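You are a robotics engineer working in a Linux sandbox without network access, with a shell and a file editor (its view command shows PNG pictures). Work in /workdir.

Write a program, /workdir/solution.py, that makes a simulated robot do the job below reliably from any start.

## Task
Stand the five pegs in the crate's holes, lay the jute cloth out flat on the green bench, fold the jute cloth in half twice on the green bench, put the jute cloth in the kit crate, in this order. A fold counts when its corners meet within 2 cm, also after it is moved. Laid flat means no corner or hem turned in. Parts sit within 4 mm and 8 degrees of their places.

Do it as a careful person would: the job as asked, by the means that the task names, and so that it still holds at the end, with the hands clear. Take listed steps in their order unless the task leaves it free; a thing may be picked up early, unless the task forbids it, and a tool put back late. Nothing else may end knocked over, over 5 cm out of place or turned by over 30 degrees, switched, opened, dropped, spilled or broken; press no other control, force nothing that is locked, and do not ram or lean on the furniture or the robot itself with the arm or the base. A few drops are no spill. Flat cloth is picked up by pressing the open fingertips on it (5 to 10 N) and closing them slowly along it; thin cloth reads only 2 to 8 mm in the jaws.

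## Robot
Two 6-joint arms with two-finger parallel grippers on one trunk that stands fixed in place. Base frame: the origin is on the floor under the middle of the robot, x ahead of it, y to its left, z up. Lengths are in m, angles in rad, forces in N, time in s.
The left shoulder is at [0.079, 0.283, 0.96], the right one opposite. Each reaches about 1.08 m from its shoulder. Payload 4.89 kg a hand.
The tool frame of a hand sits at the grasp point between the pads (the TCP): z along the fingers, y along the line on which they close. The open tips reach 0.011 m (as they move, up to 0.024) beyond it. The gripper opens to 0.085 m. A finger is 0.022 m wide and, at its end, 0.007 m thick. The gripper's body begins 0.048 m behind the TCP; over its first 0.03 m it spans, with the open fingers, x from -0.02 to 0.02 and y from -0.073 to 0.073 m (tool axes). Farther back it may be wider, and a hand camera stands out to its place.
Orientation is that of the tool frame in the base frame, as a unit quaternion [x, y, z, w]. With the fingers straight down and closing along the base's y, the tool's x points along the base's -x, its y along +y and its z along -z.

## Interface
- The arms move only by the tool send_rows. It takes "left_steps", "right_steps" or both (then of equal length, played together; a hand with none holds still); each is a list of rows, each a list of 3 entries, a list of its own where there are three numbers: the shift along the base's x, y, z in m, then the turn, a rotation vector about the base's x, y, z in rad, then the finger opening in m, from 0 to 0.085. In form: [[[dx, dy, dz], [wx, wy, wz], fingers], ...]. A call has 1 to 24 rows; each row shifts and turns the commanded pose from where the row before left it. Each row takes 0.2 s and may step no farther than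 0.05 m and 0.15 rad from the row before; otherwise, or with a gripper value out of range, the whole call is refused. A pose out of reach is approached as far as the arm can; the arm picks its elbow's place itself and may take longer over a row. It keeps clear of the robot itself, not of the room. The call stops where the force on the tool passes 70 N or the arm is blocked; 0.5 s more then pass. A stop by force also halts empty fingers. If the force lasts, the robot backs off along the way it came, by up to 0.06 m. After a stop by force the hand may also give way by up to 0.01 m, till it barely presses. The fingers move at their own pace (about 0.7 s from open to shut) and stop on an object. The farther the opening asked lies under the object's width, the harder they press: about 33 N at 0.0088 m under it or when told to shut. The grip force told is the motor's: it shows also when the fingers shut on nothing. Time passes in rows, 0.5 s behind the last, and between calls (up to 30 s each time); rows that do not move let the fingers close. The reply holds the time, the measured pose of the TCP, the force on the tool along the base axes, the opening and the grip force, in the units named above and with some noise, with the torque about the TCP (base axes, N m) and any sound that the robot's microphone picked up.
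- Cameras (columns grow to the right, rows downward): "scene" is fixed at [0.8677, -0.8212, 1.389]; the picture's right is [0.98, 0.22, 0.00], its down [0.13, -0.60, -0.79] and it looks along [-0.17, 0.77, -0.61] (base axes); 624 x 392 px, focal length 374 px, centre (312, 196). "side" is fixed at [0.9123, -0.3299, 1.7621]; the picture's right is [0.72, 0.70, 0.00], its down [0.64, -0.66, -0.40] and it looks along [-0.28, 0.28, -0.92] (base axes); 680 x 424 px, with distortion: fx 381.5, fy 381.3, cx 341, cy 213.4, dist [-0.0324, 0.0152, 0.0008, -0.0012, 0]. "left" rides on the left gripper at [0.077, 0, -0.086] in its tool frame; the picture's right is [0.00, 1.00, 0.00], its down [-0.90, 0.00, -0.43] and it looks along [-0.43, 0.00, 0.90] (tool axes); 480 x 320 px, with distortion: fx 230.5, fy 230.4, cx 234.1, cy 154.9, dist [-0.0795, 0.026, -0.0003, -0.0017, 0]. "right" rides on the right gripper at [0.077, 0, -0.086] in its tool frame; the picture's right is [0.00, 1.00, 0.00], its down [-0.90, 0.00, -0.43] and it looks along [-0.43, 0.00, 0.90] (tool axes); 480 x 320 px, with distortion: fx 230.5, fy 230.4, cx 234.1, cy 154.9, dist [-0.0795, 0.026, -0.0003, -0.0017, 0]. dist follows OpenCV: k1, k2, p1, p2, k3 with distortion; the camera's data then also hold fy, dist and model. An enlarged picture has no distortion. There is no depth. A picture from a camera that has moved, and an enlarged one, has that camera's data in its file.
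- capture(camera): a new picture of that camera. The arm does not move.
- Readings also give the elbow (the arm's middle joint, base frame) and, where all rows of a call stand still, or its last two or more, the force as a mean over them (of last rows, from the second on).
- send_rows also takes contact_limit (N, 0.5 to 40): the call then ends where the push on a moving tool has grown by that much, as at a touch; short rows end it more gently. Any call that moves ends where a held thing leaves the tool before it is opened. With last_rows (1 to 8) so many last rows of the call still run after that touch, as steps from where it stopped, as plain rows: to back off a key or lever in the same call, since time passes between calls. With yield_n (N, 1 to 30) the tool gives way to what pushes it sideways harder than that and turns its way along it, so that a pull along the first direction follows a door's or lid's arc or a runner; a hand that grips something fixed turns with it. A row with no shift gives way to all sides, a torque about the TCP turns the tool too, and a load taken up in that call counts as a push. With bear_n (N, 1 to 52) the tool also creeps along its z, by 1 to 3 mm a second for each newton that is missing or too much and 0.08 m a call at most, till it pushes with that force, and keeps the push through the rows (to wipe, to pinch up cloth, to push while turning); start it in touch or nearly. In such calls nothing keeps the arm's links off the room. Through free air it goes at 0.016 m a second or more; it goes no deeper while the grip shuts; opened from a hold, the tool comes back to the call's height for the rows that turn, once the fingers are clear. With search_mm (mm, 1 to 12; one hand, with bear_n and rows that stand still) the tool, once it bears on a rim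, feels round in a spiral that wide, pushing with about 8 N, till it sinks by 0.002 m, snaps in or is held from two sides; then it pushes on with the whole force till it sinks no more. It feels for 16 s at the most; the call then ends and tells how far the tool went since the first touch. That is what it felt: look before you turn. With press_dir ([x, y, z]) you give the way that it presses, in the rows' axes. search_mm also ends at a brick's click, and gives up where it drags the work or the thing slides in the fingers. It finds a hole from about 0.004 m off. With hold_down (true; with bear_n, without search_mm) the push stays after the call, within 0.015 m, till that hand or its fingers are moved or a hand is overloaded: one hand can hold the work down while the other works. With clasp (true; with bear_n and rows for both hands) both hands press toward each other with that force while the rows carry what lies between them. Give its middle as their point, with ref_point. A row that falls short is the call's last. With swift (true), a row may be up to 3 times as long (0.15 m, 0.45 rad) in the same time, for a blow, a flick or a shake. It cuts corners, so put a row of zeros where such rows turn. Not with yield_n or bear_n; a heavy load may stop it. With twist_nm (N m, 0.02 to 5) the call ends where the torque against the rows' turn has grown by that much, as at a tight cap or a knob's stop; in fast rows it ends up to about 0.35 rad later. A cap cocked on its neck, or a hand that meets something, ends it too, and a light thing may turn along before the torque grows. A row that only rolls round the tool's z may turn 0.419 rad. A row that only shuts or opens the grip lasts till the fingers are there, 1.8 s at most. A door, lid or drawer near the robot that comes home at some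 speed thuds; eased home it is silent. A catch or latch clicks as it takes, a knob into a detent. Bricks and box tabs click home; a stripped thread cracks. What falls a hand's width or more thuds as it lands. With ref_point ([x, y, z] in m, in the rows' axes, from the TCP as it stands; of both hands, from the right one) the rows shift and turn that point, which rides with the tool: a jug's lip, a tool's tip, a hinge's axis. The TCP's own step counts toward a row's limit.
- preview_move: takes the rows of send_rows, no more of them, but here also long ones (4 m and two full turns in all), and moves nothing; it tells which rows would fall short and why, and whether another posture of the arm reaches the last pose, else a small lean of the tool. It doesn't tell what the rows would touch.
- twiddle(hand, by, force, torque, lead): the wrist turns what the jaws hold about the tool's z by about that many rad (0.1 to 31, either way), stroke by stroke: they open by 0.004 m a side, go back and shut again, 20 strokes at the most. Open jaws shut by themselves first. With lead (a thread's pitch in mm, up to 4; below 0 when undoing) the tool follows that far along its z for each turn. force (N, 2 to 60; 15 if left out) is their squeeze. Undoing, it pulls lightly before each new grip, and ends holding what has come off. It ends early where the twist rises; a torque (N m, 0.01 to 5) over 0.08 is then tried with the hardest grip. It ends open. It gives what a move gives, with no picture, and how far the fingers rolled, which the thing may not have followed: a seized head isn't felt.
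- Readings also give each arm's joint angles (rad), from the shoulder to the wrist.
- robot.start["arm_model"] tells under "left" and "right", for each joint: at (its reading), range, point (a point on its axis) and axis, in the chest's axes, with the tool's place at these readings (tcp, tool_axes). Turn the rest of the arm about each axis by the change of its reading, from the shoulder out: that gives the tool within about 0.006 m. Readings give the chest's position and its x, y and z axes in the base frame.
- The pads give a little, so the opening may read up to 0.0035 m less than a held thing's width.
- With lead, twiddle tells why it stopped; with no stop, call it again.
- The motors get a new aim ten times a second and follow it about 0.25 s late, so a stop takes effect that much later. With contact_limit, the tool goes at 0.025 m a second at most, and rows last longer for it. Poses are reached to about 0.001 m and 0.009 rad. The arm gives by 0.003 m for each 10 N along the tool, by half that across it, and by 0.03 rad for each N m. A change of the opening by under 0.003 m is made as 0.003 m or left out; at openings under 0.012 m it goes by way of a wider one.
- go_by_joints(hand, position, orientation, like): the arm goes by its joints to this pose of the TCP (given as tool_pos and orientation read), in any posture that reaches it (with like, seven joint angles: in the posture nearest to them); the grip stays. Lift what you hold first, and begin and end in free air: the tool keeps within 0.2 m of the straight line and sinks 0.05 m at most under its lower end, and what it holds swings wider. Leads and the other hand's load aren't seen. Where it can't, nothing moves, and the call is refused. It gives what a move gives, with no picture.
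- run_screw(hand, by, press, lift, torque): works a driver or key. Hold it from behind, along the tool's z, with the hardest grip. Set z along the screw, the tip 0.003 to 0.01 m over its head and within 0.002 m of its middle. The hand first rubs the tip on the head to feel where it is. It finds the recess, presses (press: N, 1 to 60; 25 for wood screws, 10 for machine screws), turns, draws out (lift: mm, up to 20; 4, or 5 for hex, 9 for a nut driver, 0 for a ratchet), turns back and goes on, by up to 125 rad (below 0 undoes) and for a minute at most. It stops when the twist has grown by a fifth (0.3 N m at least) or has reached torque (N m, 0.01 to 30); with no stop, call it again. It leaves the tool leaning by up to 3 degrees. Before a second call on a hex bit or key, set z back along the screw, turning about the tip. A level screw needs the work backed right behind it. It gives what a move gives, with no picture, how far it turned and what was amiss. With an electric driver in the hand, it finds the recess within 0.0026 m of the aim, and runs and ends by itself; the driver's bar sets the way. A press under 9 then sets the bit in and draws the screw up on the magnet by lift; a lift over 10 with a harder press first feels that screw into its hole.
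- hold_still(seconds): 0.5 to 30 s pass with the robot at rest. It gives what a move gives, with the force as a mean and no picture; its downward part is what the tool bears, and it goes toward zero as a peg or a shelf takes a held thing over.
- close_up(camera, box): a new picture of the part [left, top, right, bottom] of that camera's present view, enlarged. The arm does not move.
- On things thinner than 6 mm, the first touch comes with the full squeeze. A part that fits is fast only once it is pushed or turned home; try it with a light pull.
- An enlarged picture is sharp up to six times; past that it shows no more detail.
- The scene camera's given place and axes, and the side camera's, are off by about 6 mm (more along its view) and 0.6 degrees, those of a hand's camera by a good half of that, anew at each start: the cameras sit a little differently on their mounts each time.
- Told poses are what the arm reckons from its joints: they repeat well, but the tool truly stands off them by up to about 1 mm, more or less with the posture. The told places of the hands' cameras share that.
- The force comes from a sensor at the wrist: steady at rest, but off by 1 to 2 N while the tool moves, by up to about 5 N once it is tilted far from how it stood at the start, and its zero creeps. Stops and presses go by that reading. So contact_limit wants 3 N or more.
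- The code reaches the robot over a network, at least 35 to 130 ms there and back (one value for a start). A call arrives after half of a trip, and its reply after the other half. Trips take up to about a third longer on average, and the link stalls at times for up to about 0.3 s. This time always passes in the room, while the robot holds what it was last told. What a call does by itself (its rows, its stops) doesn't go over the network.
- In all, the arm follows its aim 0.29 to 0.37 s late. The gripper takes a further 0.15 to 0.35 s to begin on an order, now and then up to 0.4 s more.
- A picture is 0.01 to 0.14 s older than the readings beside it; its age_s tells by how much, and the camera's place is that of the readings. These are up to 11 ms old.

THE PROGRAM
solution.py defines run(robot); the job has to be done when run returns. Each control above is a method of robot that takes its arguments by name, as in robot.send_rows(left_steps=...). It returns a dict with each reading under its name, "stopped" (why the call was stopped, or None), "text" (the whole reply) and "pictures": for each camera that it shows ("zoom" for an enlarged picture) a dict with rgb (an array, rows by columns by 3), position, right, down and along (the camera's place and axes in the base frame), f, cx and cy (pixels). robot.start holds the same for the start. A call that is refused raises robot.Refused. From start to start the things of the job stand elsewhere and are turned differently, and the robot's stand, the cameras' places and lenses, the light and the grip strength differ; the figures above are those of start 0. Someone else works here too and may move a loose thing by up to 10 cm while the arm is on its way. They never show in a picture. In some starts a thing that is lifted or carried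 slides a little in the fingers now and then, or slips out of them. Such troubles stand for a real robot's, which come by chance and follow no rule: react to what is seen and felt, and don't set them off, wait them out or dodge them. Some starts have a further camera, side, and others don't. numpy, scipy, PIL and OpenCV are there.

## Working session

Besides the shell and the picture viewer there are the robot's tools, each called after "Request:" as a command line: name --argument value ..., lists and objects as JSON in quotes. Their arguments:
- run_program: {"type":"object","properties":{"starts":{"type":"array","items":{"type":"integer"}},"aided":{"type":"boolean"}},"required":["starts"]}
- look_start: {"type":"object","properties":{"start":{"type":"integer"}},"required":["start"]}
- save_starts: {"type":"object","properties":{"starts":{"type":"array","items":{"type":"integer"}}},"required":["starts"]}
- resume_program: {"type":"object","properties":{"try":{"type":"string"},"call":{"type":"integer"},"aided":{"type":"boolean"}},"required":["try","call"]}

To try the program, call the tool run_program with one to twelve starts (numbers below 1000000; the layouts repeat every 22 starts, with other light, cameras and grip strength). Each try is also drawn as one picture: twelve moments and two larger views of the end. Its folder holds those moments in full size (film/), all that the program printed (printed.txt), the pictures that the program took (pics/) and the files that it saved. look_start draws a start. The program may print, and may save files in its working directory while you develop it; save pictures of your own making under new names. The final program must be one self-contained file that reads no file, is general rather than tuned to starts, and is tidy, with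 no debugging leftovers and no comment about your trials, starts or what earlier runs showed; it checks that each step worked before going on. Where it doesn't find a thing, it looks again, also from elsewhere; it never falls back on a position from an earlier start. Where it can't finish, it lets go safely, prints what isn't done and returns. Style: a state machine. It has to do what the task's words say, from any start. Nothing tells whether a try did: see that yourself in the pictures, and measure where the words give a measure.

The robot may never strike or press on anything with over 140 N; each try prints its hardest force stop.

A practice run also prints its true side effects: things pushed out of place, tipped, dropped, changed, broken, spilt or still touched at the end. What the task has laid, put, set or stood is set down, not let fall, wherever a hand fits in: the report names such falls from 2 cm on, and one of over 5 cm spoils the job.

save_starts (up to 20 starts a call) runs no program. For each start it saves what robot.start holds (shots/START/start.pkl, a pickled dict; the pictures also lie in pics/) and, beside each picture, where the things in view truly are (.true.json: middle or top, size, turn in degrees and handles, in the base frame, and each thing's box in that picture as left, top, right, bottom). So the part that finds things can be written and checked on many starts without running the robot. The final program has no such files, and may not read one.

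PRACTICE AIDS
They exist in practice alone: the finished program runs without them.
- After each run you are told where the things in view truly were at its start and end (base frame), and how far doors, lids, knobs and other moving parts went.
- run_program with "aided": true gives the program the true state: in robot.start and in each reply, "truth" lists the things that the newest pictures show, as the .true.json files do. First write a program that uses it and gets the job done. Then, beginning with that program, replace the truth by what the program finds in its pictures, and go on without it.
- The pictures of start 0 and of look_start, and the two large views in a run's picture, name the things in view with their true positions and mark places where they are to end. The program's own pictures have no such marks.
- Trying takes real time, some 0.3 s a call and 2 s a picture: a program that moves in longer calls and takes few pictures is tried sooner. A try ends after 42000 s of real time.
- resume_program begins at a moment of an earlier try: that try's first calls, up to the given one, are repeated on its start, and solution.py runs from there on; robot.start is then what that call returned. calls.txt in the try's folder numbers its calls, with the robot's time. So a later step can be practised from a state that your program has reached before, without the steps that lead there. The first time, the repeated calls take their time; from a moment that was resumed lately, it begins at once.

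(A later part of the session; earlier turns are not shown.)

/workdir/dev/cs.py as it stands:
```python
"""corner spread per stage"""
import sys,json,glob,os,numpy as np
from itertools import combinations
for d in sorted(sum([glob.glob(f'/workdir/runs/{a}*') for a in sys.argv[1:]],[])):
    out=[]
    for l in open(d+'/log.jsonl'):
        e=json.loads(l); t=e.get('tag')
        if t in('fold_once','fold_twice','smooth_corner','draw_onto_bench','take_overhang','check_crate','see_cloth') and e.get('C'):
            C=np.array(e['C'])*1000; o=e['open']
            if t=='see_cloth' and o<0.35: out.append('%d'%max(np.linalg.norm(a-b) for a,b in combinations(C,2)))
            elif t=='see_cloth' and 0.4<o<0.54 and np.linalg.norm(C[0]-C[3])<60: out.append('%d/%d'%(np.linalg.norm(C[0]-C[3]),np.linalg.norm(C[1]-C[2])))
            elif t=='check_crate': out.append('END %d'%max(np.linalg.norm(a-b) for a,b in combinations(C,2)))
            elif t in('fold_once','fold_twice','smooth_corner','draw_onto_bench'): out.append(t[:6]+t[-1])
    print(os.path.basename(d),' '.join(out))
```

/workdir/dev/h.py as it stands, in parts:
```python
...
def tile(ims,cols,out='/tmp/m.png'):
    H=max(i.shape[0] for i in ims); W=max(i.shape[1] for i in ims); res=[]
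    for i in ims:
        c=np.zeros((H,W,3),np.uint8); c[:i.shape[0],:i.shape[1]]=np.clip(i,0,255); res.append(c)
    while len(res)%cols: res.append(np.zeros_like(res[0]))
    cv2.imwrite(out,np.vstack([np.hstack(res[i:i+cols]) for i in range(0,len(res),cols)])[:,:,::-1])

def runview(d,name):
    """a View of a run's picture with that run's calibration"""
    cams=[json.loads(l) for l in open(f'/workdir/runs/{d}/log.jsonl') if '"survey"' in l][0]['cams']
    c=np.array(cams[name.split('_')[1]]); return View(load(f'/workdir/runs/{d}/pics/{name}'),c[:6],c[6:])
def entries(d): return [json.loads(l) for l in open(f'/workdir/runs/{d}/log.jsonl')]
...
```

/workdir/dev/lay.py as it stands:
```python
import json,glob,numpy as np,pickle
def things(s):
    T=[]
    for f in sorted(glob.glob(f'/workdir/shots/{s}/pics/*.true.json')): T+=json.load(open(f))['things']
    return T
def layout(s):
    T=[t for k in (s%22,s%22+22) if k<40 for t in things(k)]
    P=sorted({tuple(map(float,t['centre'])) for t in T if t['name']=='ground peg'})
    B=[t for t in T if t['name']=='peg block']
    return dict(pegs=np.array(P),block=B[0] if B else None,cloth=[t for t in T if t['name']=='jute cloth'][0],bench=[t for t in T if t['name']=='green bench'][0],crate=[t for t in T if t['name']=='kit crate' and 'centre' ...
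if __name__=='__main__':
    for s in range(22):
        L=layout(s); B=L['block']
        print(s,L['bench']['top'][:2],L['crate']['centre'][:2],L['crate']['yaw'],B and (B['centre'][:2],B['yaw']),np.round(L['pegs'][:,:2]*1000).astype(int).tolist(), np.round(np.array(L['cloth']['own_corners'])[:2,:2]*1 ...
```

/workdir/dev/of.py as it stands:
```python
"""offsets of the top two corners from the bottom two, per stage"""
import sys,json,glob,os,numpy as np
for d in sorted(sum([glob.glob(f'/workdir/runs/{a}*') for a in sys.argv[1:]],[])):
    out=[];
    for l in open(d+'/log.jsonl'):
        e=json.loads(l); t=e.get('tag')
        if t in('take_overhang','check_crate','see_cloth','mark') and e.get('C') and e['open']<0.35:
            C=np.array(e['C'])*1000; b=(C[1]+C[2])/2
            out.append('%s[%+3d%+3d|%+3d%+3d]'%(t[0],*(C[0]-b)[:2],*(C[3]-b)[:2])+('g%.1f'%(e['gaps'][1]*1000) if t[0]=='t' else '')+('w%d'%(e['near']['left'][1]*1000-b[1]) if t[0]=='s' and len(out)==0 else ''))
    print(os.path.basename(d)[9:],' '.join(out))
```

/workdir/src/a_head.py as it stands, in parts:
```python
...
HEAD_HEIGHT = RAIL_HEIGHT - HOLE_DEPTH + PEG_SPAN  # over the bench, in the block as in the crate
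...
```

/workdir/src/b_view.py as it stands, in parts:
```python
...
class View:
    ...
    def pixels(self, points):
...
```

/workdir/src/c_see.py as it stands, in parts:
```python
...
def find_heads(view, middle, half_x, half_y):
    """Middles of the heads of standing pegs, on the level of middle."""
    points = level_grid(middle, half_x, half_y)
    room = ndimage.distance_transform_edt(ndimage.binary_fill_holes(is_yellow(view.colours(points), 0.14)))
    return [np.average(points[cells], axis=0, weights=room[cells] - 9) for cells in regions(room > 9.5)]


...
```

Request:
run_program --starts '[58,61,64,67,68,69,70,71,73,76,77,78]' --aided true

```text
start 58: the program ran to its end; ended at 445 s after 278 calls; force stops 0; side effects: none; picture: runs/032_start58/film.png
truly, at the start (base frame, m): ground peg middle [0.74, 0.243, 0.798], turned -95.0 degrees; ground peg middle [0.78, 0.288, 0.798], turned -95.0 degrees; ground peg middle [0.812, 0.237, 0.798], turned -95.0 degrees; ground peg middle [0.852, 0.282, 0.798], turned -95.0 degrees; ground peg middle [0.884, 0.231, 0.798], turned -95.0 degrees; jute cloth middle [0.746, -0.001, 0.743], its own corners [[0.603, 0.159, 0.741], [0.603, -0.185, 0.742], [0.635, -0.084, 0.742], [0.745, 0.069, 0.743]], 54% lying open; green bench top [0.86, -0.01, 0.74], turned -90.0 degrees; kit crate top [0.839, -0.37, 0.745], turned -90.0 degrees; peg block middle [0.816, 0.264, 0.757], turned -95.0 degrees; kit crate middle [0.82, -0.37, 0.76], turned -90.0 degrees
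truly, at the end (base frame, m): ground peg middle [0.673, -0.466, 0.798], turned 102.0 degrees; ground peg middle [0.673, -0.322, 0.798], turned 97.0 degrees; ground peg middle [0.673, -0.418, 0.798], turned 102.0 degrees; ground peg middle [0.673, -0.274, 0.798], turned 96.0 degrees; ground peg middle [0.673, -0.37, 0.798], turned 101.0 degrees; jute cloth middle [0.764, -0.119, 0.749], its own corners [[0.956, -0.175, 0.761], [0.633, -0.208, 0.743], [0.643, -0.234, 0.741], [0.943, -0.17, 0.756]], 30% lying open; green bench top [0.86, -0.01, 0.74], turned -90.0 degrees; kit crate top [0.836, -0.369, 0.745], turned -90.0 degrees; kit crate middle [0.816, -0.369, 0.76], turned -90.0 degrees; peg block middle [0.816, 0.264, 0.757], turned -95.0 degrees
fold_twice: the left hand lost its hold
spread: the cloth's near hem does not lie free
spread: the cloth's near hem does not lie free
spread: the cloth's near hem does not lie free
spread: the cloth's near hem does not lie free
spread: the cloth's near hem does not lie free
spread: the cloth's near hem does not lie free
spread: the cloth's near hem does not lie free
spread: the cloth's near hem does not lie free
Not done: lay the cloth flat; fold it once; fold it twice; put it in the crate

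start 61: the program ran to its end; ended at 412 s after 233 calls; force stops 0; side effects: none; picture: runs/032_start61/film.png
truly, at the start (base frame, m): ground peg middle [0.707, 0.3, 0.798], turned -76.0 degrees; ground peg middle [0.73, 0.355, 0.798], turned -76.0 degrees; ground peg middle [0.776, 0.317, 0.798], turned -76.0 degrees; ground peg middle [0.8, 0.373, 0.798], turned -76.0 degrees; ground peg middle [0.846, 0.335, 0.798], turned -76.0 degrees; jute cloth middle [0.798, 0.032, 0.743], its own corners [[0.654, 0.192, 0.741], [0.655, -0.152, 0.742], [0.686, -0.051, 0.742], [0.797, 0.102, 0.743]], 55% lying open; green bench top [0.86, 0.04, 0.74], turned -90.0 degrees; kit crate top [0.839, -0.32, 0.745], turned -90.0 degrees; kit crate middle [0.82, -0.32, 0.76], turned -90.0 degrees; peg block middle [0.771, 0.344, 0.757], turned -76.0 degrees
truly, at the end (base frame, m): ground peg middle [0.677, -0.415, 0.798], turned 110.0 degrees; ground peg middle [0.677, -0.271, 0.798], turned 109.0 degrees; ground peg middle [0.677, -0.368, 0.798], turned 102.0 degrees; ground peg middle [0.678, -0.224, 0.798], turned 107.0 degrees; ground peg middle [0.677, -0.319, 0.798], turned 109.0 degrees; jute cloth middle [0.823, -0.31, 0.749], its own corners [[0.735, -0.405, 0.753], [0.722, -0.401, 0.746], [0.722, -0.399, 0.748], [0.736, -0.409, 0.748]], 26% lying open; green bench top [0.86, 0.04, 0.74], turned -90.0 degrees; kit crate top [0.838, -0.32, 0.745], turned -90.0 degrees; kit crate middle [0.819, -0.32, 0.76], turned -90.0 degrees; peg block middle [0.771, 0.344, 0.757], turned -76.0 degrees

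start 64: the program ran to its end; ended at 399 s after 233 calls; force stops 0; side effects: none; picture: runs/032_start64/film.png
truly, at the start (base frame, m): ground peg middle [0.648, 0.292, 0.798], turned -87.0 degrees; ground peg middle [0.681, 0.341, 0.798], turned -87.0 degrees; ground peg middle [0.719, 0.295, 0.798], turned -87.0 degrees; ground peg middle [0.753, 0.344, 0.798], turned -87.0 degrees; ground peg middle [0.791, 0.298, 0.798], turned -87.0 degrees; jute cloth middle [0.81, -0.019, 0.744], its own corners [[0.655, 0.131, 0.741], [0.682, -0.213, 0.742], [0.706, -0.11, 0.742], [0.804, 0.05, 0.743]], 55% lying open; green bench top [0.86, -0.01, 0.74], turned -90.0 degrees; kit crate top [0.839, -0.37, 0.745], turned -90.0 degrees; peg block middle [0.72, 0.321, 0.757], turned -87.0 degrees; kit crate middle [0.82, -0.37, 0.76], turned -90.0 degrees
truly, at the end (base frame, m): ground peg middle [0.678, -0.37, 0.798], turned 105.0 degrees; ground peg middle [0.678, -0.274, 0.798], turned 102.0 degrees; ground peg middle [0.678, -0.466, 0.798], turned 104.0 degrees; ground peg middle [0.678, -0.322, 0.798], turned 101.0 degrees; ground peg middle [0.678, -0.418, 0.798], turned 103.0 degrees; jute cloth middle [0.834, -0.372, 0.749], its own corners [[0.727, -0.448, 0.752], [0.726, -0.451, 0.746], [0.722, -0.448, 0.747], [0.723, -0.451, 0.747]], 26% lying open; green bench top [0.86, -0.01, 0.74], turned -90.0 degrees; kit crate top [0.839, -0.37, 0.745], turned -90.0 degrees; kit crate middle [0.819, -0.37, 0.76], turned -90.0 degrees; peg block middle [0.72, 0.321, 0.757], turned -87.0 degrees

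start 67: the program ran to its end; ended at 432 s after 245 calls; force stops 0; side effects: none; picture: runs/032_start67/film.png
truly, at the start (base frame, m): ground peg middle [0.729, 0.13, 0.798], turned -68.0 degrees; ground peg middle [0.744, 0.188, 0.798], turned -68.0 degrees; ground peg middle [0.796, 0.157, 0.798], turned -68.0 degrees; ground peg middle [0.811, 0.215, 0.798], turned -68.0 degrees; ground peg middle [0.863, 0.184, 0.798], turned -68.0 degrees; jute cloth middle [0.834, -0.111, 0.743], its own corners [[0.655, 0.008, 0.741], [0.742, -0.325, 0.742], [0.747, -0.22, 0.742], [0.814, -0.041, 0.744]], 56% lying open; green bench top [0.91, -0.11, 0.74], turned -90.0 degrees; kit crate top [0.889, -0.47, 0.745], turned -90.0 degrees; peg block middle [0.787, 0.182, 0.757], turned -68.0 degrees
truly, at the end (base frame, m): ground peg middle [0.728, -0.566, 0.798], turned 135.0 degrees; ground peg middle [0.728, -0.47, 0.798], turned 133.0 degrees; ground peg middle [0.728, -0.518, 0.798], turned 134.0 degrees; ground peg middle [0.728, -0.374, 0.798], turned 130.0 degrees; ground peg middle [0.728, -0.422, 0.798], turned 130.0 degrees; jute cloth middle [0.874, -0.464, 0.75], its own corners [[0.78, -0.558, 0.753], [0.776, -0.555, 0.746], [0.777, -0.555, 0.748], [0.776, -0.551, 0.749]], 25% lying open; green bench top [0.91, -0.11, 0.74], turned -90.0 degrees; kit crate top [0.888, -0.47, 0.745], turned -90.0 degrees; kit crate middle [0.869, -0.47, 0.76], turned -90.0 degrees; peg block middle [0.787, 0.182, 0.757], turned -68.0 degrees

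start 68: the program ran to its end; ended at 139 s after 124 calls; force stops 0; side effects: none; picture: runs/032_start68/film.png
truly, at the start (base frame, m): ground peg middle [0.718, 0.284, 0.798], turned -72.0 degrees; ground peg middle [0.737, 0.34, 0.798], turned -72.0 degrees; ground peg middle [0.786, 0.306, 0.798], turned -72.0 degrees; ground peg middle [0.806, 0.363, 0.798], turned -72.0 degrees; ground peg middle [0.855, 0.328, 0.798], turned -72.0 degrees; jute cloth middle [0.778, -0.016, 0.744], its own corners [[0.634, 0.144, 0.741], [0.635, -0.2, 0.742], [0.666, -0.099, 0.742], [0.775, 0.054, 0.743]], 55% lying open; green bench top [0.86, -0.01, 0.74], turned -90.0 degrees; kit crate top [0.839, -0.37, 0.745], turned -90.0 degrees; peg block middle [0.779, 0.332, 0.757], turned -72.0 degrees; kit crate middle [0.82, -0.37, 0.76], turned -90.0 degrees
truly, at the end (base frame, m): ground peg middle [0.724, 0.107, 0.749], turned -20.0 degrees; ground peg middle [0.737, 0.34, 0.798], turned -72.0 degrees; ground peg middle [0.786, 0.306, 0.798], turned -72.0 degrees; ground peg middle [0.806, 0.363, 0.798], turned -72.0 degrees; ground peg middle [0.855, 0.328, 0.798], turned -72.0 degrees; jute cloth middle [0.778, -0.016, 0.744], its own corners [[0.634, 0.144, 0.741], [0.635, -0.2, 0.742], [0.666, -0.099, 0.742], [0.775, 0.054, 0.743]], 55% lying open; green bench top [0.86, -0.01, 0.74], turned -90.0 degrees; kit crate top [0.839, -0.37, 0.745], turned -90.0 degrees; peg block middle [0.779, 0.332, 0.757], turned -72.0 degrees; kit crate middle [0.82, -0.37, 0.76], turned -90.0 degrees
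pass_peg: the left hand lost its hold
draw_peg: the peg is no longer there
draw_peg: the peg is no longer there
draw_peg: the peg is no longer there
draw_peg: the peg is no longer there
draw_peg: the peg is no longer there
draw_peg: the peg is no longer there
draw_peg: the peg is no longer there
draw_peg: the peg is no longer there
Not done: stand the pegs in the crate; lay the cloth flat; fold it once; fold it twice; put it in the crate

start 69: the program ran to its end; ended at 408 s after 233 calls; force stops 0; side effects: none; picture: runs/032_start69/film.png
truly, at the start (base frame, m): ground peg middle [0.691, 0.36, 0.798], turned -127.0 degrees; ground peg middle [0.749, 0.376, 0.798], turned -127.0 degrees; ground peg middle [0.749, 0.316, 0.798], turned -127.0 degrees; ground peg middle [0.806, 0.333, 0.798], turned -127.0 degrees; ground peg middle [0.806, 0.273, 0.798], turned -127.0 degrees; jute cloth middle [0.867, -0.004, 0.744], its own corners [[0.724, 0.157, 0.741], [0.723, -0.187, 0.742], [0.755, -0.087, 0.742], [0.865, 0.066, 0.743]], 56% lying open; green bench top [0.86, -0.01, 0.74], turned -90.0 degrees; kit crate top [0.839, -0.37, 0.745], turned -90.0 degrees; kit crate middle [0.82, -0.37, 0.76], turned -90.0 degrees; peg block middle [0.766, 0.336, 0.757], turned -127.0 degrees
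truly, at the end (base frame, m): ground peg middle [0.675, -0.322, 0.798], turned 59.0 degrees; ground peg middle [0.676, -0.274, 0.798], turned 56.0 degrees; ground peg middle [0.675, -0.418, 0.798], turned 61.0 degrees; ground peg middle [0.675, -0.37, 0.798], turned 60.0 degrees; ground peg middle [0.675, -0.465, 0.798], turned 65.0 degrees; jute cloth middle [0.822, -0.365, 0.749], its own corners [[0.728, -0.457, 0.753], [0.725, -0.458, 0.746], [0.725, -0.457, 0.748], [0.726, -0.457, 0.75]], 26% lying open; green bench top [0.86, -0.01, 0.74], turned -90.0 degrees; kit crate top [0.838, -0.37, 0.745], turned -90.0 degrees; kit crate middle [0.819, -0.37, 0.76], turned -90.0 degrees; peg block middle [0.766, 0.336, 0.757], turned -127.0 degrees

start 70: the program ran to its end; ended at 404 s after 233 calls; force stops 0; side effects: none; picture: runs/032_start70/film.png
truly, at the start (base frame, m): ground peg middle [0.696, 0.211, 0.798], turned -74.0 degrees; ground peg middle [0.718, 0.267, 0.798], turned -74.0 degrees; ground peg middle [0.765, 0.231, 0.798], turned -74.0 degrees; ground peg middle [0.787, 0.287, 0.798], turned -74.0 degrees; ground peg middle [0.835, 0.25, 0.798], turned -74.0 degrees; jute cloth middle [0.855, 0.004, 0.743], its own corners [[0.744, 0.189, 0.741], [0.679, -0.149, 0.742], [0.729, -0.056, 0.742], [0.867, 0.072, 0.744]], 56% lying open; green bench top [0.86, -0.01, 0.74], turned -90.0 degrees; kit crate top [0.839, -0.37, 0.745], turned -90.0 degrees; peg block middle [0.759, 0.257, 0.757], turned -74.0 degrees; kit crate middle [0.82, -0.37, 0.76], turned -90.0 degrees
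truly, at the end (base frame, m): ground peg middle [0.677, -0.466, 0.798], turned 125.0 degrees; ground peg middle [0.677, -0.371, 0.798], turned 111.0 degrees; ground peg middle [0.677, -0.418, 0.798], turned 121.0 degrees; ground peg middle [0.677, -0.274, 0.798], turned 116.0 degrees; ground peg middle [0.677, -0.323, 0.798], turned 115.0 degrees; jute cloth middle [0.827, -0.373, 0.749], its own corners [[0.728, -0.455, 0.753], [0.719, -0.459, 0.746], [0.72, -0.457, 0.748], [0.728, -0.456, 0.749]], 27% lying open; green bench top [0.86, -0.01, 0.74], turned -90.0 degrees; kit crate top [0.838, -0.37, 0.745], turned -90.0 degrees; kit crate middle [0.819, -0.37, 0.76], turned -90.0 degrees; peg block middle [0.759, 0.257, 0.757], turned -74.0 degrees

start 71: the program ran to its end; ended at 417 s after 233 calls; force stops 0; side effects: none; picture: runs/032_start71/film.png
truly, at the start (base frame, m): ground peg middle [0.826, 0.277, 0.798], turned -58.0 degrees; ground peg middle [0.83, 0.336, 0.798], turned -58.0 degrees; ground peg middle [0.887, 0.315, 0.798], turned -58.0 degrees; ground peg middle [0.891, 0.375, 0.798], turned -58.0 degrees; ground peg middle [0.947, 0.354, 0.798], turned -58.0 degrees; jute cloth middle [0.862, -0.003, 0.744], its own corners [[0.682, 0.116, 0.741], [0.769, -0.217, 0.742], [0.774, -0.111, 0.742], [0.843, 0.064, 0.743]], 56% lying open; green bench top [0.86, -0.01, 0.74], turned -90.0 degrees; kit crate top [0.839, -0.37, 0.745], turned -90.0 degrees; kit crate middle [0.82, -0.37, 0.76], turned -90.0 degrees
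truly, at the end (base frame, m): ground peg middle [0.674, -0.466, 0.798], turned 135.0 degrees; ground peg middle [0.677, -0.417, 0.798], turned 130.0 degrees; ground peg middle [0.674, -0.37, 0.798], turned 131.0 degrees; ground peg middle [0.676, -0.322, 0.798], turned 128.0 degrees; ground peg middle [0.677, -0.274, 0.798], turned 130.0 degrees; jute cloth middle [0.825, -0.361, 0.75], its own corners [[0.725, -0.452, 0.753], [0.722, -0.444, 0.746], [0.723, -0.442, 0.748], [0.722, -0.451, 0.747]], 25% lying open; green bench top [0.86, -0.01, 0.74], turned -90.0 degrees; kit crate top [0.837, -0.37, 0.745], turned -90.0 degrees; kit crate middle [0.818, -0.37, 0.76], turned -90.0 degrees; peg block middle [0.874, 0.338, 0.757], turned -58.0 degrees

start 73: the program ran to its end; ended at 410 s after 233 calls; force stops 0; side effects: none; picture: runs/032_start73/film.png
truly, at the start (base frame, m): ground peg middle [0.733, 0.233, 0.798], turned -69.0 degrees; ground peg middle [0.75, 0.291, 0.798], turned -69.0 degrees; ground peg middle [0.801, 0.259, 0.798], turned -69.0 degrees; ground peg middle [0.818, 0.316, 0.798], turned -69.0 degrees; ground peg middle [0.868, 0.284, 0.798], turned -69.0 degrees; jute cloth middle [0.833, -0.041, 0.744], its own corners [[0.707, 0.133, 0.741], [0.672, -0.209, 0.742], [0.713, -0.113, 0.742], [0.837, 0.03, 0.744]], 55% lying open; green bench top [0.86, -0.01, 0.74], turned -90.0 degrees; kit crate top [0.839, -0.37, 0.745], turned -90.0 degrees; peg block middle [0.793, 0.284, 0.757], turned -69.0 degrees; kit crate middle [0.82, -0.37, 0.76], turned -90.0 degrees
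truly, at the end (base frame, m): ground peg middle [0.677, -0.466, 0.798], turned 127.0 degrees; ground peg middle [0.675, -0.37, 0.798], turned 121.0 degrees; ground peg middle [0.675, -0.418, 0.798], turned 123.0 degrees; ground peg middle [0.675, -0.273, 0.798], turned 119.0 degrees; ground peg middle [0.676, -0.322, 0.798], turned 121.0 degrees; jute cloth middle [0.836, -0.37, 0.749], its own corners [[0.735, -0.457, 0.752], [0.735, -0.46, 0.746], [0.735, -0.46, 0.748], [0.734, -0.457, 0.75]], 26% lying open; green bench top [0.86, -0.01, 0.74], turned -90.0 degrees; kit crate top [0.838, -0.37, 0.745], turned -90.0 degrees; kit crate middle [0.819, -0.37, 0.76], turned -90.0 degrees; peg block middle [0.793, 0.284, 0.757], turned -69.0 degrees

start 76: the program ran to its end; ended at 403 s after 233 calls; force stops 0; side effects: none; picture: runs/032_start76/film.png
truly, at the start (base frame, m): ground peg middle [0.715, 0.261, 0.798], turned -109.0 degrees; ground peg middle [0.764, 0.295, 0.798], turned -109.0 degrees; ground peg middle [0.783, 0.238, 0.798], turned -109.0 degrees; ground peg middle [0.832, 0.272, 0.798], turned -109.0 degrees; ground peg middle [0.851, 0.215, 0.798], turned -109.0 degrees; jute cloth middle [0.838, 0.038, 0.744], its own corners [[0.709, 0.209, 0.741], [0.681, -0.134, 0.742], [0.72, -0.035, 0.742], [0.841, 0.108, 0.744]], 55% lying open; green bench top [0.86, -0.01, 0.74], turned -90.0 degrees; kit crate top [0.839, -0.37, 0.745], turned -90.0 degrees; kit crate middle [0.82, -0.37, 0.76], turned -90.0 degrees; peg block middle [0.793, 0.262, 0.757], turned -109.0 degrees
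truly, at the end (base frame, m): ground peg middle [0.676, -0.37, 0.798], turned 80.0 degrees; ground peg middle [0.675, -0.274, 0.798], turned 79.0 degrees; ground peg middle [0.676, -0.467, 0.798], turned 81.0 degrees; ground peg middle [0.676, -0.322, 0.798], turned 80.0 degrees; ground peg middle [0.676, -0.419, 0.798], turned 80.0 degrees; jute cloth middle [0.825, -0.372, 0.749], its own corners [[0.727, -0.457, 0.754], [0.724, -0.461, 0.746], [0.722, -0.459, 0.747], [0.725, -0.459, 0.749]], 26% lying open; green bench top [0.86, -0.01, 0.74], turned -90.0 degrees; kit crate top [0.837, -0.371, 0.745], turned -90.0 degrees; kit crate middle [0.817, -0.371, 0.76], turned -90.0 degrees; peg block middle [0.793, 0.262, 0.757], turned -109.0 degrees

start 77: the program ran to its end; ended at 405 s after 233 calls; force stops 0; side effects: none; picture: runs/032_start77/film.png
truly, at the start (base frame, m): ground peg middle [0.672, 0.226, 0.798], turned -91.0 degrees; ground peg middle [0.709, 0.274, 0.798], turned -91.0 degrees; ground peg middle [0.744, 0.225, 0.798], turned -91.0 degrees; ground peg middle [0.781, 0.273, 0.798], turned -91.0 degrees; ground peg middle [0.816, 0.224, 0.798], turned -91.0 degrees; jute cloth middle [0.852, 0.002, 0.743], its own corners [[0.751, 0.191, 0.741], [0.67, -0.143, 0.742], [0.725, -0.054, 0.742], [0.866, 0.072, 0.743]], 56% lying open; green bench top [0.86, -0.01, 0.74], turned -90.0 degrees; kit crate top [0.839, -0.37, 0.745], turned -90.0 degrees; peg block middle [0.746, 0.252, 0.757], turned -91.0 degrees; kit crate middle [0.82, -0.37, 0.76], turned -90.0 degrees
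truly, at the end (base frame, m): ground peg middle [0.675, -0.418, 0.798], turned 107.0 degrees; ground peg middle [0.677, -0.322, 0.798], turned 103.0 degrees; ground peg middle [0.674, -0.466, 0.798], turned 105.0 degrees; ground peg middle [0.675, -0.274, 0.798], turned 101.0 degrees; ground peg middle [0.677, -0.37, 0.798], turned 105.0 degrees; jute cloth middle [0.827, -0.369, 0.75], its own corners [[0.729, -0.455, 0.755], [0.72, -0.451, 0.746], [0.718, -0.448, 0.747], [0.728, -0.454, 0.749]], 26% lying open; green bench top [0.86, -0.01, 0.74], turned -90.0 degrees; kit crate top [0.838, -0.37, 0.745], turned -90.0 degrees; kit crate middle [0.818, -0.37, 0.76], turned -90.0 degrees; peg block middle [0.746, 0.252, 0.757], turned -91.0 degrees

start 78: the program ran to its end; ended at 406 s after 233 calls; force stops 0; side effects: none; picture: runs/032_start78/film.png
truly, at the start (base frame, m): ground peg middle [0.817, 0.242, 0.798], turned -97.0 degrees; ground peg middle [0.859, 0.285, 0.798], turned -97.0 degrees; ground peg middle [0.889, 0.233, 0.798], turned -97.0 degrees; ground peg middle [0.931, 0.276, 0.798], turned -97.0 degrees; ground peg middle [0.96, 0.224, 0.798], turned -97.0 degrees; jute cloth middle [0.861, -0.03, 0.743], its own corners [[0.694, 0.107, 0.741], [0.747, -0.233, 0.742], [0.763, -0.129, 0.742], [0.847, 0.04, 0.743]], 55% lying open; green bench top [0.86, -0.01, 0.74], turned -90.0 degrees; kit crate top [0.839, -0.37, 0.745], turned -90.0 degrees; kit crate middle [0.82, -0.37, 0.76], turned -90.0 degrees; peg block middle [0.894, 0.259, 0.757], turned -97.0 degrees
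truly, at the end (base frame, m): ground peg middle [0.676, -0.467, 0.798], turned 98.0 degrees; ground peg middle [0.676, -0.371, 0.798], turned 94.0 degrees; ground peg middle [0.676, -0.419, 0.798], turned 97.0 degrees; ground peg middle [0.676, -0.274, 0.798], turned 93.0 degrees; ground peg middle [0.676, -0.323, 0.798], turned 96.0 degrees; jute cloth middle [0.826, -0.364, 0.75], its own corners [[0.731, -0.458, 0.752], [0.725, -0.453, 0.746], [0.726, -0.452, 0.748], [0.728, -0.455, 0.748]], 26% lying open; green bench top [0.86, -0.01, 0.74], turned -90.0 degrees; kit crate top [0.839, -0.37, 0.745], turned -90.0 degrees; kit crate middle [0.819, -0.37, 0.76], turned -90.0 degrees; peg block middle [0.894, 0.259, 0.757], turned -97.0 degrees
```

```bash
cd /workdir && python3 dev/of.py 032; python3 dev/cs.py 032
```

```text
58 s[+318+46|+305+51]w229 s[+318+46|+305+51] s[+318+46|+305+51] s[+318+46|+305+51] s[+318+46|+305+51] s[+318+46|+305+51] s[+318+46|+305+51] s[+318+46|+305+51]
61 s[ +4 -5| +8 -7]w166 s[ +3 -5| +8 -7] s[ +6 -5| +9 -7] s[ +4 -6| +8 -8] t[ +3 -5| +7 -9]g4.9 c[+13 -5|+14 -9]
64 s[ -2 -2| -3 +0]w167 s[ -3 -1| -3 +1] s[ -1 -2| -3 +1] s[ -3 -2| -3 +0] t[ -2 -1| -3 +0]g5.9 c[ +3 +1| -1 -1]
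67 s[ -1 +0| -3+14]w163 s[ +0 -2| -3+13] s[ +1 -3| -1+12] s[ -2 -3| -4+11] t[ -2 -4| -4+10]g4.3 c[ +3 -3| +0 +4]
68 
69 s[-10 -1| -2 +3]w171 s[-10 -1| -2 +3] s[ +0 -1| -1 +2] s[ -1 -1| -1 +1] t[ -1 +0| -1 +1]g4.3 c[ +3 +0| +1 +0]
70 s[ +1 +1| +4 +4]w176 s[ +0 +1| +4 +3] s[ +2 +1| +4 +3] s[ +1 +0| +4 +3] t[ +1 +1| +4 +2]g6.2 c[ +8 +3| +8 +2]
71 s[ -2 -9| -4 +6]w159 s[ -2 -9| -3 +5] s[ -2 -7| -4 +4] s[ -2-11| -4 +0] t[ -2-15| -4 -7]g4.6 c[ +2 -9| +0 -8]
73 s[-12 +1| -4 +4]w168 s[-12 +0| -4 +3] s[ -2 +0| -1 +4] s[ -4 +0| -3 +3] t[ -4 +1| -2 +3]g4.9 c[ +0 +3| -1 +3]
76 s[ -2 +0| -3 +2]w171 s[ -3 +0| -3 +2] s[ -1 +0| -2 +2] s[ -2 +0| -3 +2] t[ -2 +1| -2 +2]g5.7 c[ +4 +3| +2 +1]
77 s[ +3 -5| +4 -3]w166 s[ +2 -6| +3 -3] s[ +3 -5| +4 -3] s[ +2 -6| +4 -4] t[ +2 -6| +3 -4]g5.6 c[+10 -5| +9 -4]
78 s[ -2 -2| -3 +9]w165 s[ -2 -3| -3 +8] s[ +0 -4| +0 +7] s[ -1 -6| +0 +6] t[ -1-10| +0 +0]g4.0 c[ +5 -5| +2 -2]
032_start58 fold_oe 4/4 9/5 fold_te 325 325 325 325 325 325 325 325
032_start61 fold_oe 4/2 8/3 fold_te 17 smoothr 16 draw_oh 12 15 END 17
032_start64 fold_oe 4/6 8/7 fold_te 10 smoothr 9 draw_oh 9 10 END 7
032_start67 draw_oh draw_oh fold_oe 4/4 7/3 fold_te 18 smoothr 18 draw_oh 15 20 END 9
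032_start68 
032_start69 fold_oe 3/3 3/3 fold_te 20 smoothr 19 draw_oh 9 10 END 7
032_start70 fold_oe 4/5 10/7 fold_te 15 smoothr 14 draw_oh 7 12 END 12
032_start71 fold_oe 5/7 8/4 fold_te 18 smoothr 16 draw_oh 11 18 END 11
032_start73 fold_oe 2/2 2/3 fold_te 16 smoothr 17 draw_oh 7 10 END 6
032_start76 fold_oe 1/6 5/7 fold_te 12 smoothr 12 draw_oh 10 11 END 9
032_start77 fold_oe 4/6 7/6 fold_te 14 smoothr 13 draw_oh 11 13 END 15
032_start78 fold_oe 4/2 9/2 fold_te 20 smoothr 17 draw_oh 11 19 END 9
```

```bash
cd /workdir && python3 dev/lg.py 032_start58 | grep -A16 'n196' | cut -c1-200; for d in runs/032*; do python3 dev/lg.py $(basename $d) pinch_crease | head -1; done; python3 dev/lg.py 032_start68 | head -22 | cut -c1-200; grep -h "left the tool" runs/0[23]*/log.jsonl | cut -c1-260 | sort | uniq | head -20
```

```text
 326.7 n196 see_cloth gaps [85.1 85.1] crate [ 816. -369.] -90.0 near [ 566.8  169.3  565.4 -187.8] far [ 778.7  161.   781.7 -196. ] lane -0.01 area 72972
            C [[567, 168, 732], [566, -187, 733], [564, -187, 738], [567, 168, 741]] open 0.5
 336.2 n199 take_overhang gaps [38.9  3. ]
            C [[560, 165, 752], [567, -188, 733], [564, -187, 738], [561, 165, 753]] open 0.51
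 341.5 n201 pinch_crease gaps [8.1 3. ]
            C [[560, 165, 752], [567, -188, 733], [565, -187, 739], [561, 165, 753]] open 0.49
 343.3 n202 odd ['stopped in row 5 (left hand): the held thing left the tool; the commanded pose is now the measured one']
 343.3 n202 fold_twice gaps [0.  2.2] SETBACK the left hand lost its hold
            C [[561, 130, 809], [568, -191, 734], [566, -190, 739], [562, 129, 809]] open 0.48
 361.7 n209 recover_cloth gaps [85.1 85.1] crate [ 816. -369.] -90.0
 363.6 n212 see_cloth gaps [85.1 85.1] crate [ 816. -369.] -90.0 near [ 718.9    8.1  597.5 -157.1] far [ 968.7 -143.   968.7 -176. ] lane -0.01 area 45536
            C [[956, -175, 761], [633, -208, 743], [643, -234, 741], [943, -170, 756]] open 0.3
 363.6 n212 judge_cloth gaps [85.1 85.1] crate [ 816. -369.] -90.0 sizes [291.9 371.6 205.   33.   16.1] -> spread
 363.6 n212 spread gaps [85.1 85.1] SETBACK the cloth's near hem does not lie free crate [ 816. -369.] -90.0
            C [[956, -175, 761], [633, -208, 743], [643, -234, 741], [943, -170, 756]] open 0.3
 371.3 n217 recover_cloth gaps [85.1 85.1] crate [ 816. -369.] -90.0
 373.3 n220 see_cloth gaps [85.1 85.1] crate [ 816. -369.] -90.0 near [ 720.7   10.1  597.  -158.7] far [ 970.7 -143.   970.7 -176. ] lane -0.01 area 46449
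 341.5 n201 pinch_crease gaps [8.1 3. ]
 339.6 n201 pinch_crease gaps [9.5 2.8]
 328.2 n201 pinch_crease gaps [10.4  3.6]
 360.0 n213 pinch_crease gaps [2.6 8.9]
 334.4 n201 pinch_crease gaps [4.3 2.3]
 332.0 n201 pinch_crease gaps [10.1  3.9]
 342.0 n201 pinch_crease gaps [4.6 2.4]
 337.4 n201 pinch_crease gaps [9.5 2.4]
 331.1 n201 pinch_crease gaps [10.5  2.7]
 332.3 n201 pinch_crease gaps [10.4  3.2]
 334.1 n201 pinch_crease gaps [10.   2.4]
  11.3 n 16 survey gaps [85.3 85.3] holeerr [ 0.7 -0.2  1.  -0.2] free None top 0.73855858959849 front 0.5858532614085581 cams [[0.6, 0.3, 2.4, 0.0, 0.0, 5.1], [-3.0, -1.0, -3.4, 0.0, 0.0, -0.2]] crat
  13.2 n 18 read_crate gaps [85.3 85.3] holeerr [ 0.6 -0.5  1.  -0.5] free [0, 1, 2, 3, 4] crate [ 820. -370.] -90.0
  14.8 n 20 choose_peg gaps [85.3 85.3] crate [ 820. -370.] -90.0
  21.6 n 24 take_peg gaps [24.1 85.3] peg [718.2 281.5 844.6 718.2 281.5 743.6] miderr [ 0.2 -2.5 -1.4] tilt 4.0 crate [ 820. -370.] -90.0
  23.1 n 25 draw_peg gaps [24.1 85.3] crate [ 820. -370.] -90.0
  25.4 n 26 odd ['stopped in row 8 (left hand): the held thing left the tool; the commanded pose is now the measured one']
  25.4 n 26 pass_peg gaps [ 0.  35.4] SETBACK the left hand lost its hold crate [ 820. -370.] -90.0
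  34.4 n 31 recover_peg gaps [85.3 85.3] crate [ 820. -370.] -90.0
  36.7 n 33 read_crate gaps [85.3 85.3] holeerr [ 0.6 -0.2  1.  -0.2] free [0, 1, 2, 3, 4] crate [ 820. -370.] -90.0
  38.5 n 35 choose_peg gaps [85.3 85.3] crate [ 820. -370.] -90.0
  40.8 n 37 draw_peg gaps [45.2 85.3] SETBACK the peg is no longer there crate [ 820. -370.] -90.0
  48.2 n 42 recover_peg gaps [85.3 85.3] crate [ 820. -370.] -90.0
  49.5 n 44 read_crate gaps [85.3 85.3] holeerr [ 0.5 -0.2  0.8 -0.2] free [0, 1, 2, 3, 4] crate [ 820. -370.] -90.0
  51.3 n 46 choose_peg gaps [85.3 85.3] crate [ 820. -370.] -90.0
  53.6 n 48 draw_peg gaps [45.2 85.3] SETBACK the peg is no longer there crate [ 820. -370.] -90.0
  60.1 n 53 recover_peg gaps [85.3 85.3] crate [ 820. -370.] -90.0
  61.5 n 55 read_crate gaps [85.3 85.3] holeerr [ 1.1 -0.1  1.5 -0.1] free [0, 1, 2, 3, 4] crate [ 820. -370.] -90.0
  63.4 n 57 choose_peg gaps [85.3 85.3] crate [ 820. -370.] -90.0
  65.7 n 59 draw_peg gaps [45.2 85.3] SETBACK the peg is no longer there crate [ 820. -370.] -90.0
  72.2 n 64 recover_peg gaps [85.3 85.3] crate [ 820. -370.] -90.0
  73.6 n 66 read_crate gaps [85.3 85.3] holeerr [ 0.5 -0.1  0.9 -0.1] free [0, 1, 2, 3, 4] crate [ 820. -370.] -90.0
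  75.4 n 68 choose_peg gaps [85.3 85.3] crate [ 820. -370.] -90.0
{"t": 153.1, "n": 106, "odd": ["stopped in row 4 (left hand): the held thing left the tool; the commanded pose is now the measured one"]}
{"t": 24.7, "n": 26, "odd": ["stopped in row 7 (left hand): the held thing left the tool; the commanded pose is now the measured one"]}
{"t": 25.4, "n": 26, "odd": ["stopped in row 8 (left hand): the held thing left the tool; the commanded pose is now the measured one"]}
{"t": 343.3, "n": 202, "odd": ["stopped in row 5 (left hand): the held thing left the tool; the commanded pose is now the measured one"]}
```

```bash
cd /workdir && ls runs/032_start68/pics/*left.png | xargs -n1 basename | tr '\n' ' '; cat > /tmp/a.py <<'E'
exec(open('/workdir/dev/h.py').read())
d='032_start68'; top=entries(d)[0]['top']
F=[os.path.basename(f)[:-4] for f in sorted(glob.glob(f'/workdir/runs/{d}/pics/*_left.png'))][6:8]
ims=[]
for f in F:
    v=runview(d,f); H=find_heads(v,np.array([0.75,0.25,top+HEAD_HEIGHT]),0.25,0.25); print(f,np.array(H)[:,:2]*1000)
    im=cv2.imread(f'/workdir/runs/{d}/pics/{f}.png')[:,:,::-1].copy()
    for h in H: cv2.circle(im,tuple(v.pixels(h).astype(int)),3,(255,0,0),1)
    ims.append(im)
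tile(ims,2)
E
python3 /tmp/a.py
```

```text
000_left.png 002_left.png 005_left.png 009_left.png 022_left.png 025_left.png 041_left.png 044_left.png 054_left.png 057_left.png 067_left.png 070_left.png 080_left.png 083_left.png 093_left.png 096_left.png 106_left.png 109_left.png 119_left.png 121_left.png 132_left.png 134_left.png 041_left [[805.95 360.45]
 [786.63 303.97]
 [854.95 325.97]
 [737.87 338.11]
 [717.78 123.96]]Traceback (most recent call last):
  File "/tmp/a.py", line 6, in <module>
    v=runview(d,f); H=find_heads(v,np.array([0.75,0.25,top+HEAD_HEIGHT]),0.25,0.25); print(f,np.array(H)[:,:2]*1000)
                                                                                             ~~~~~~~~~~~^^^^^^
IndexError: too many indices for array: array is 1-dimensional, but 2 were indexed
```

View /tmp/m.png

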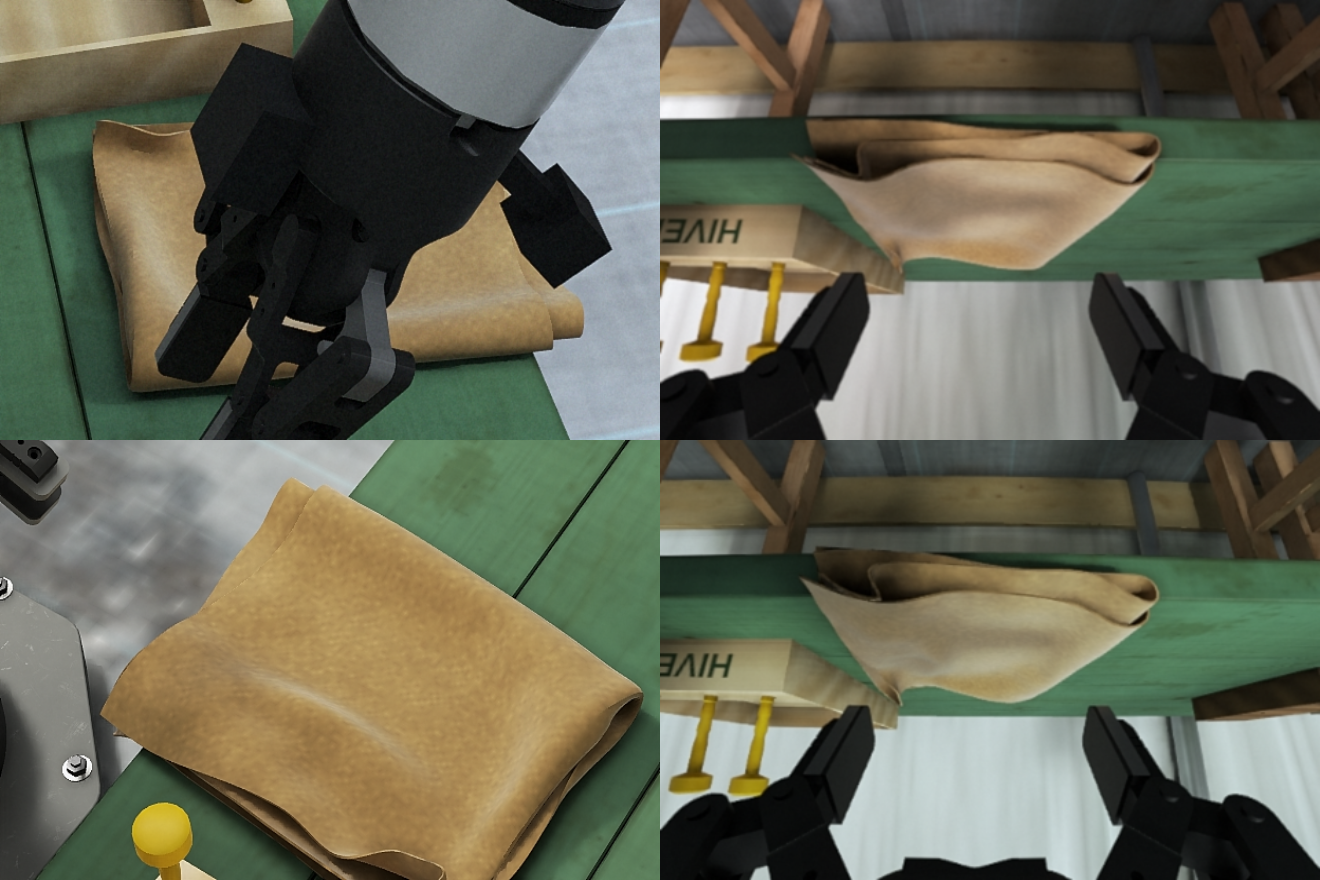

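```bash
cd /workdir && sed -i 's/print(f,np.array(H)\[:,:2\]\*1000)/print(f,len(H))/' /tmp/a.py && python3 /tmp/a.py
```

```text
041_left 5
044_left 0
```

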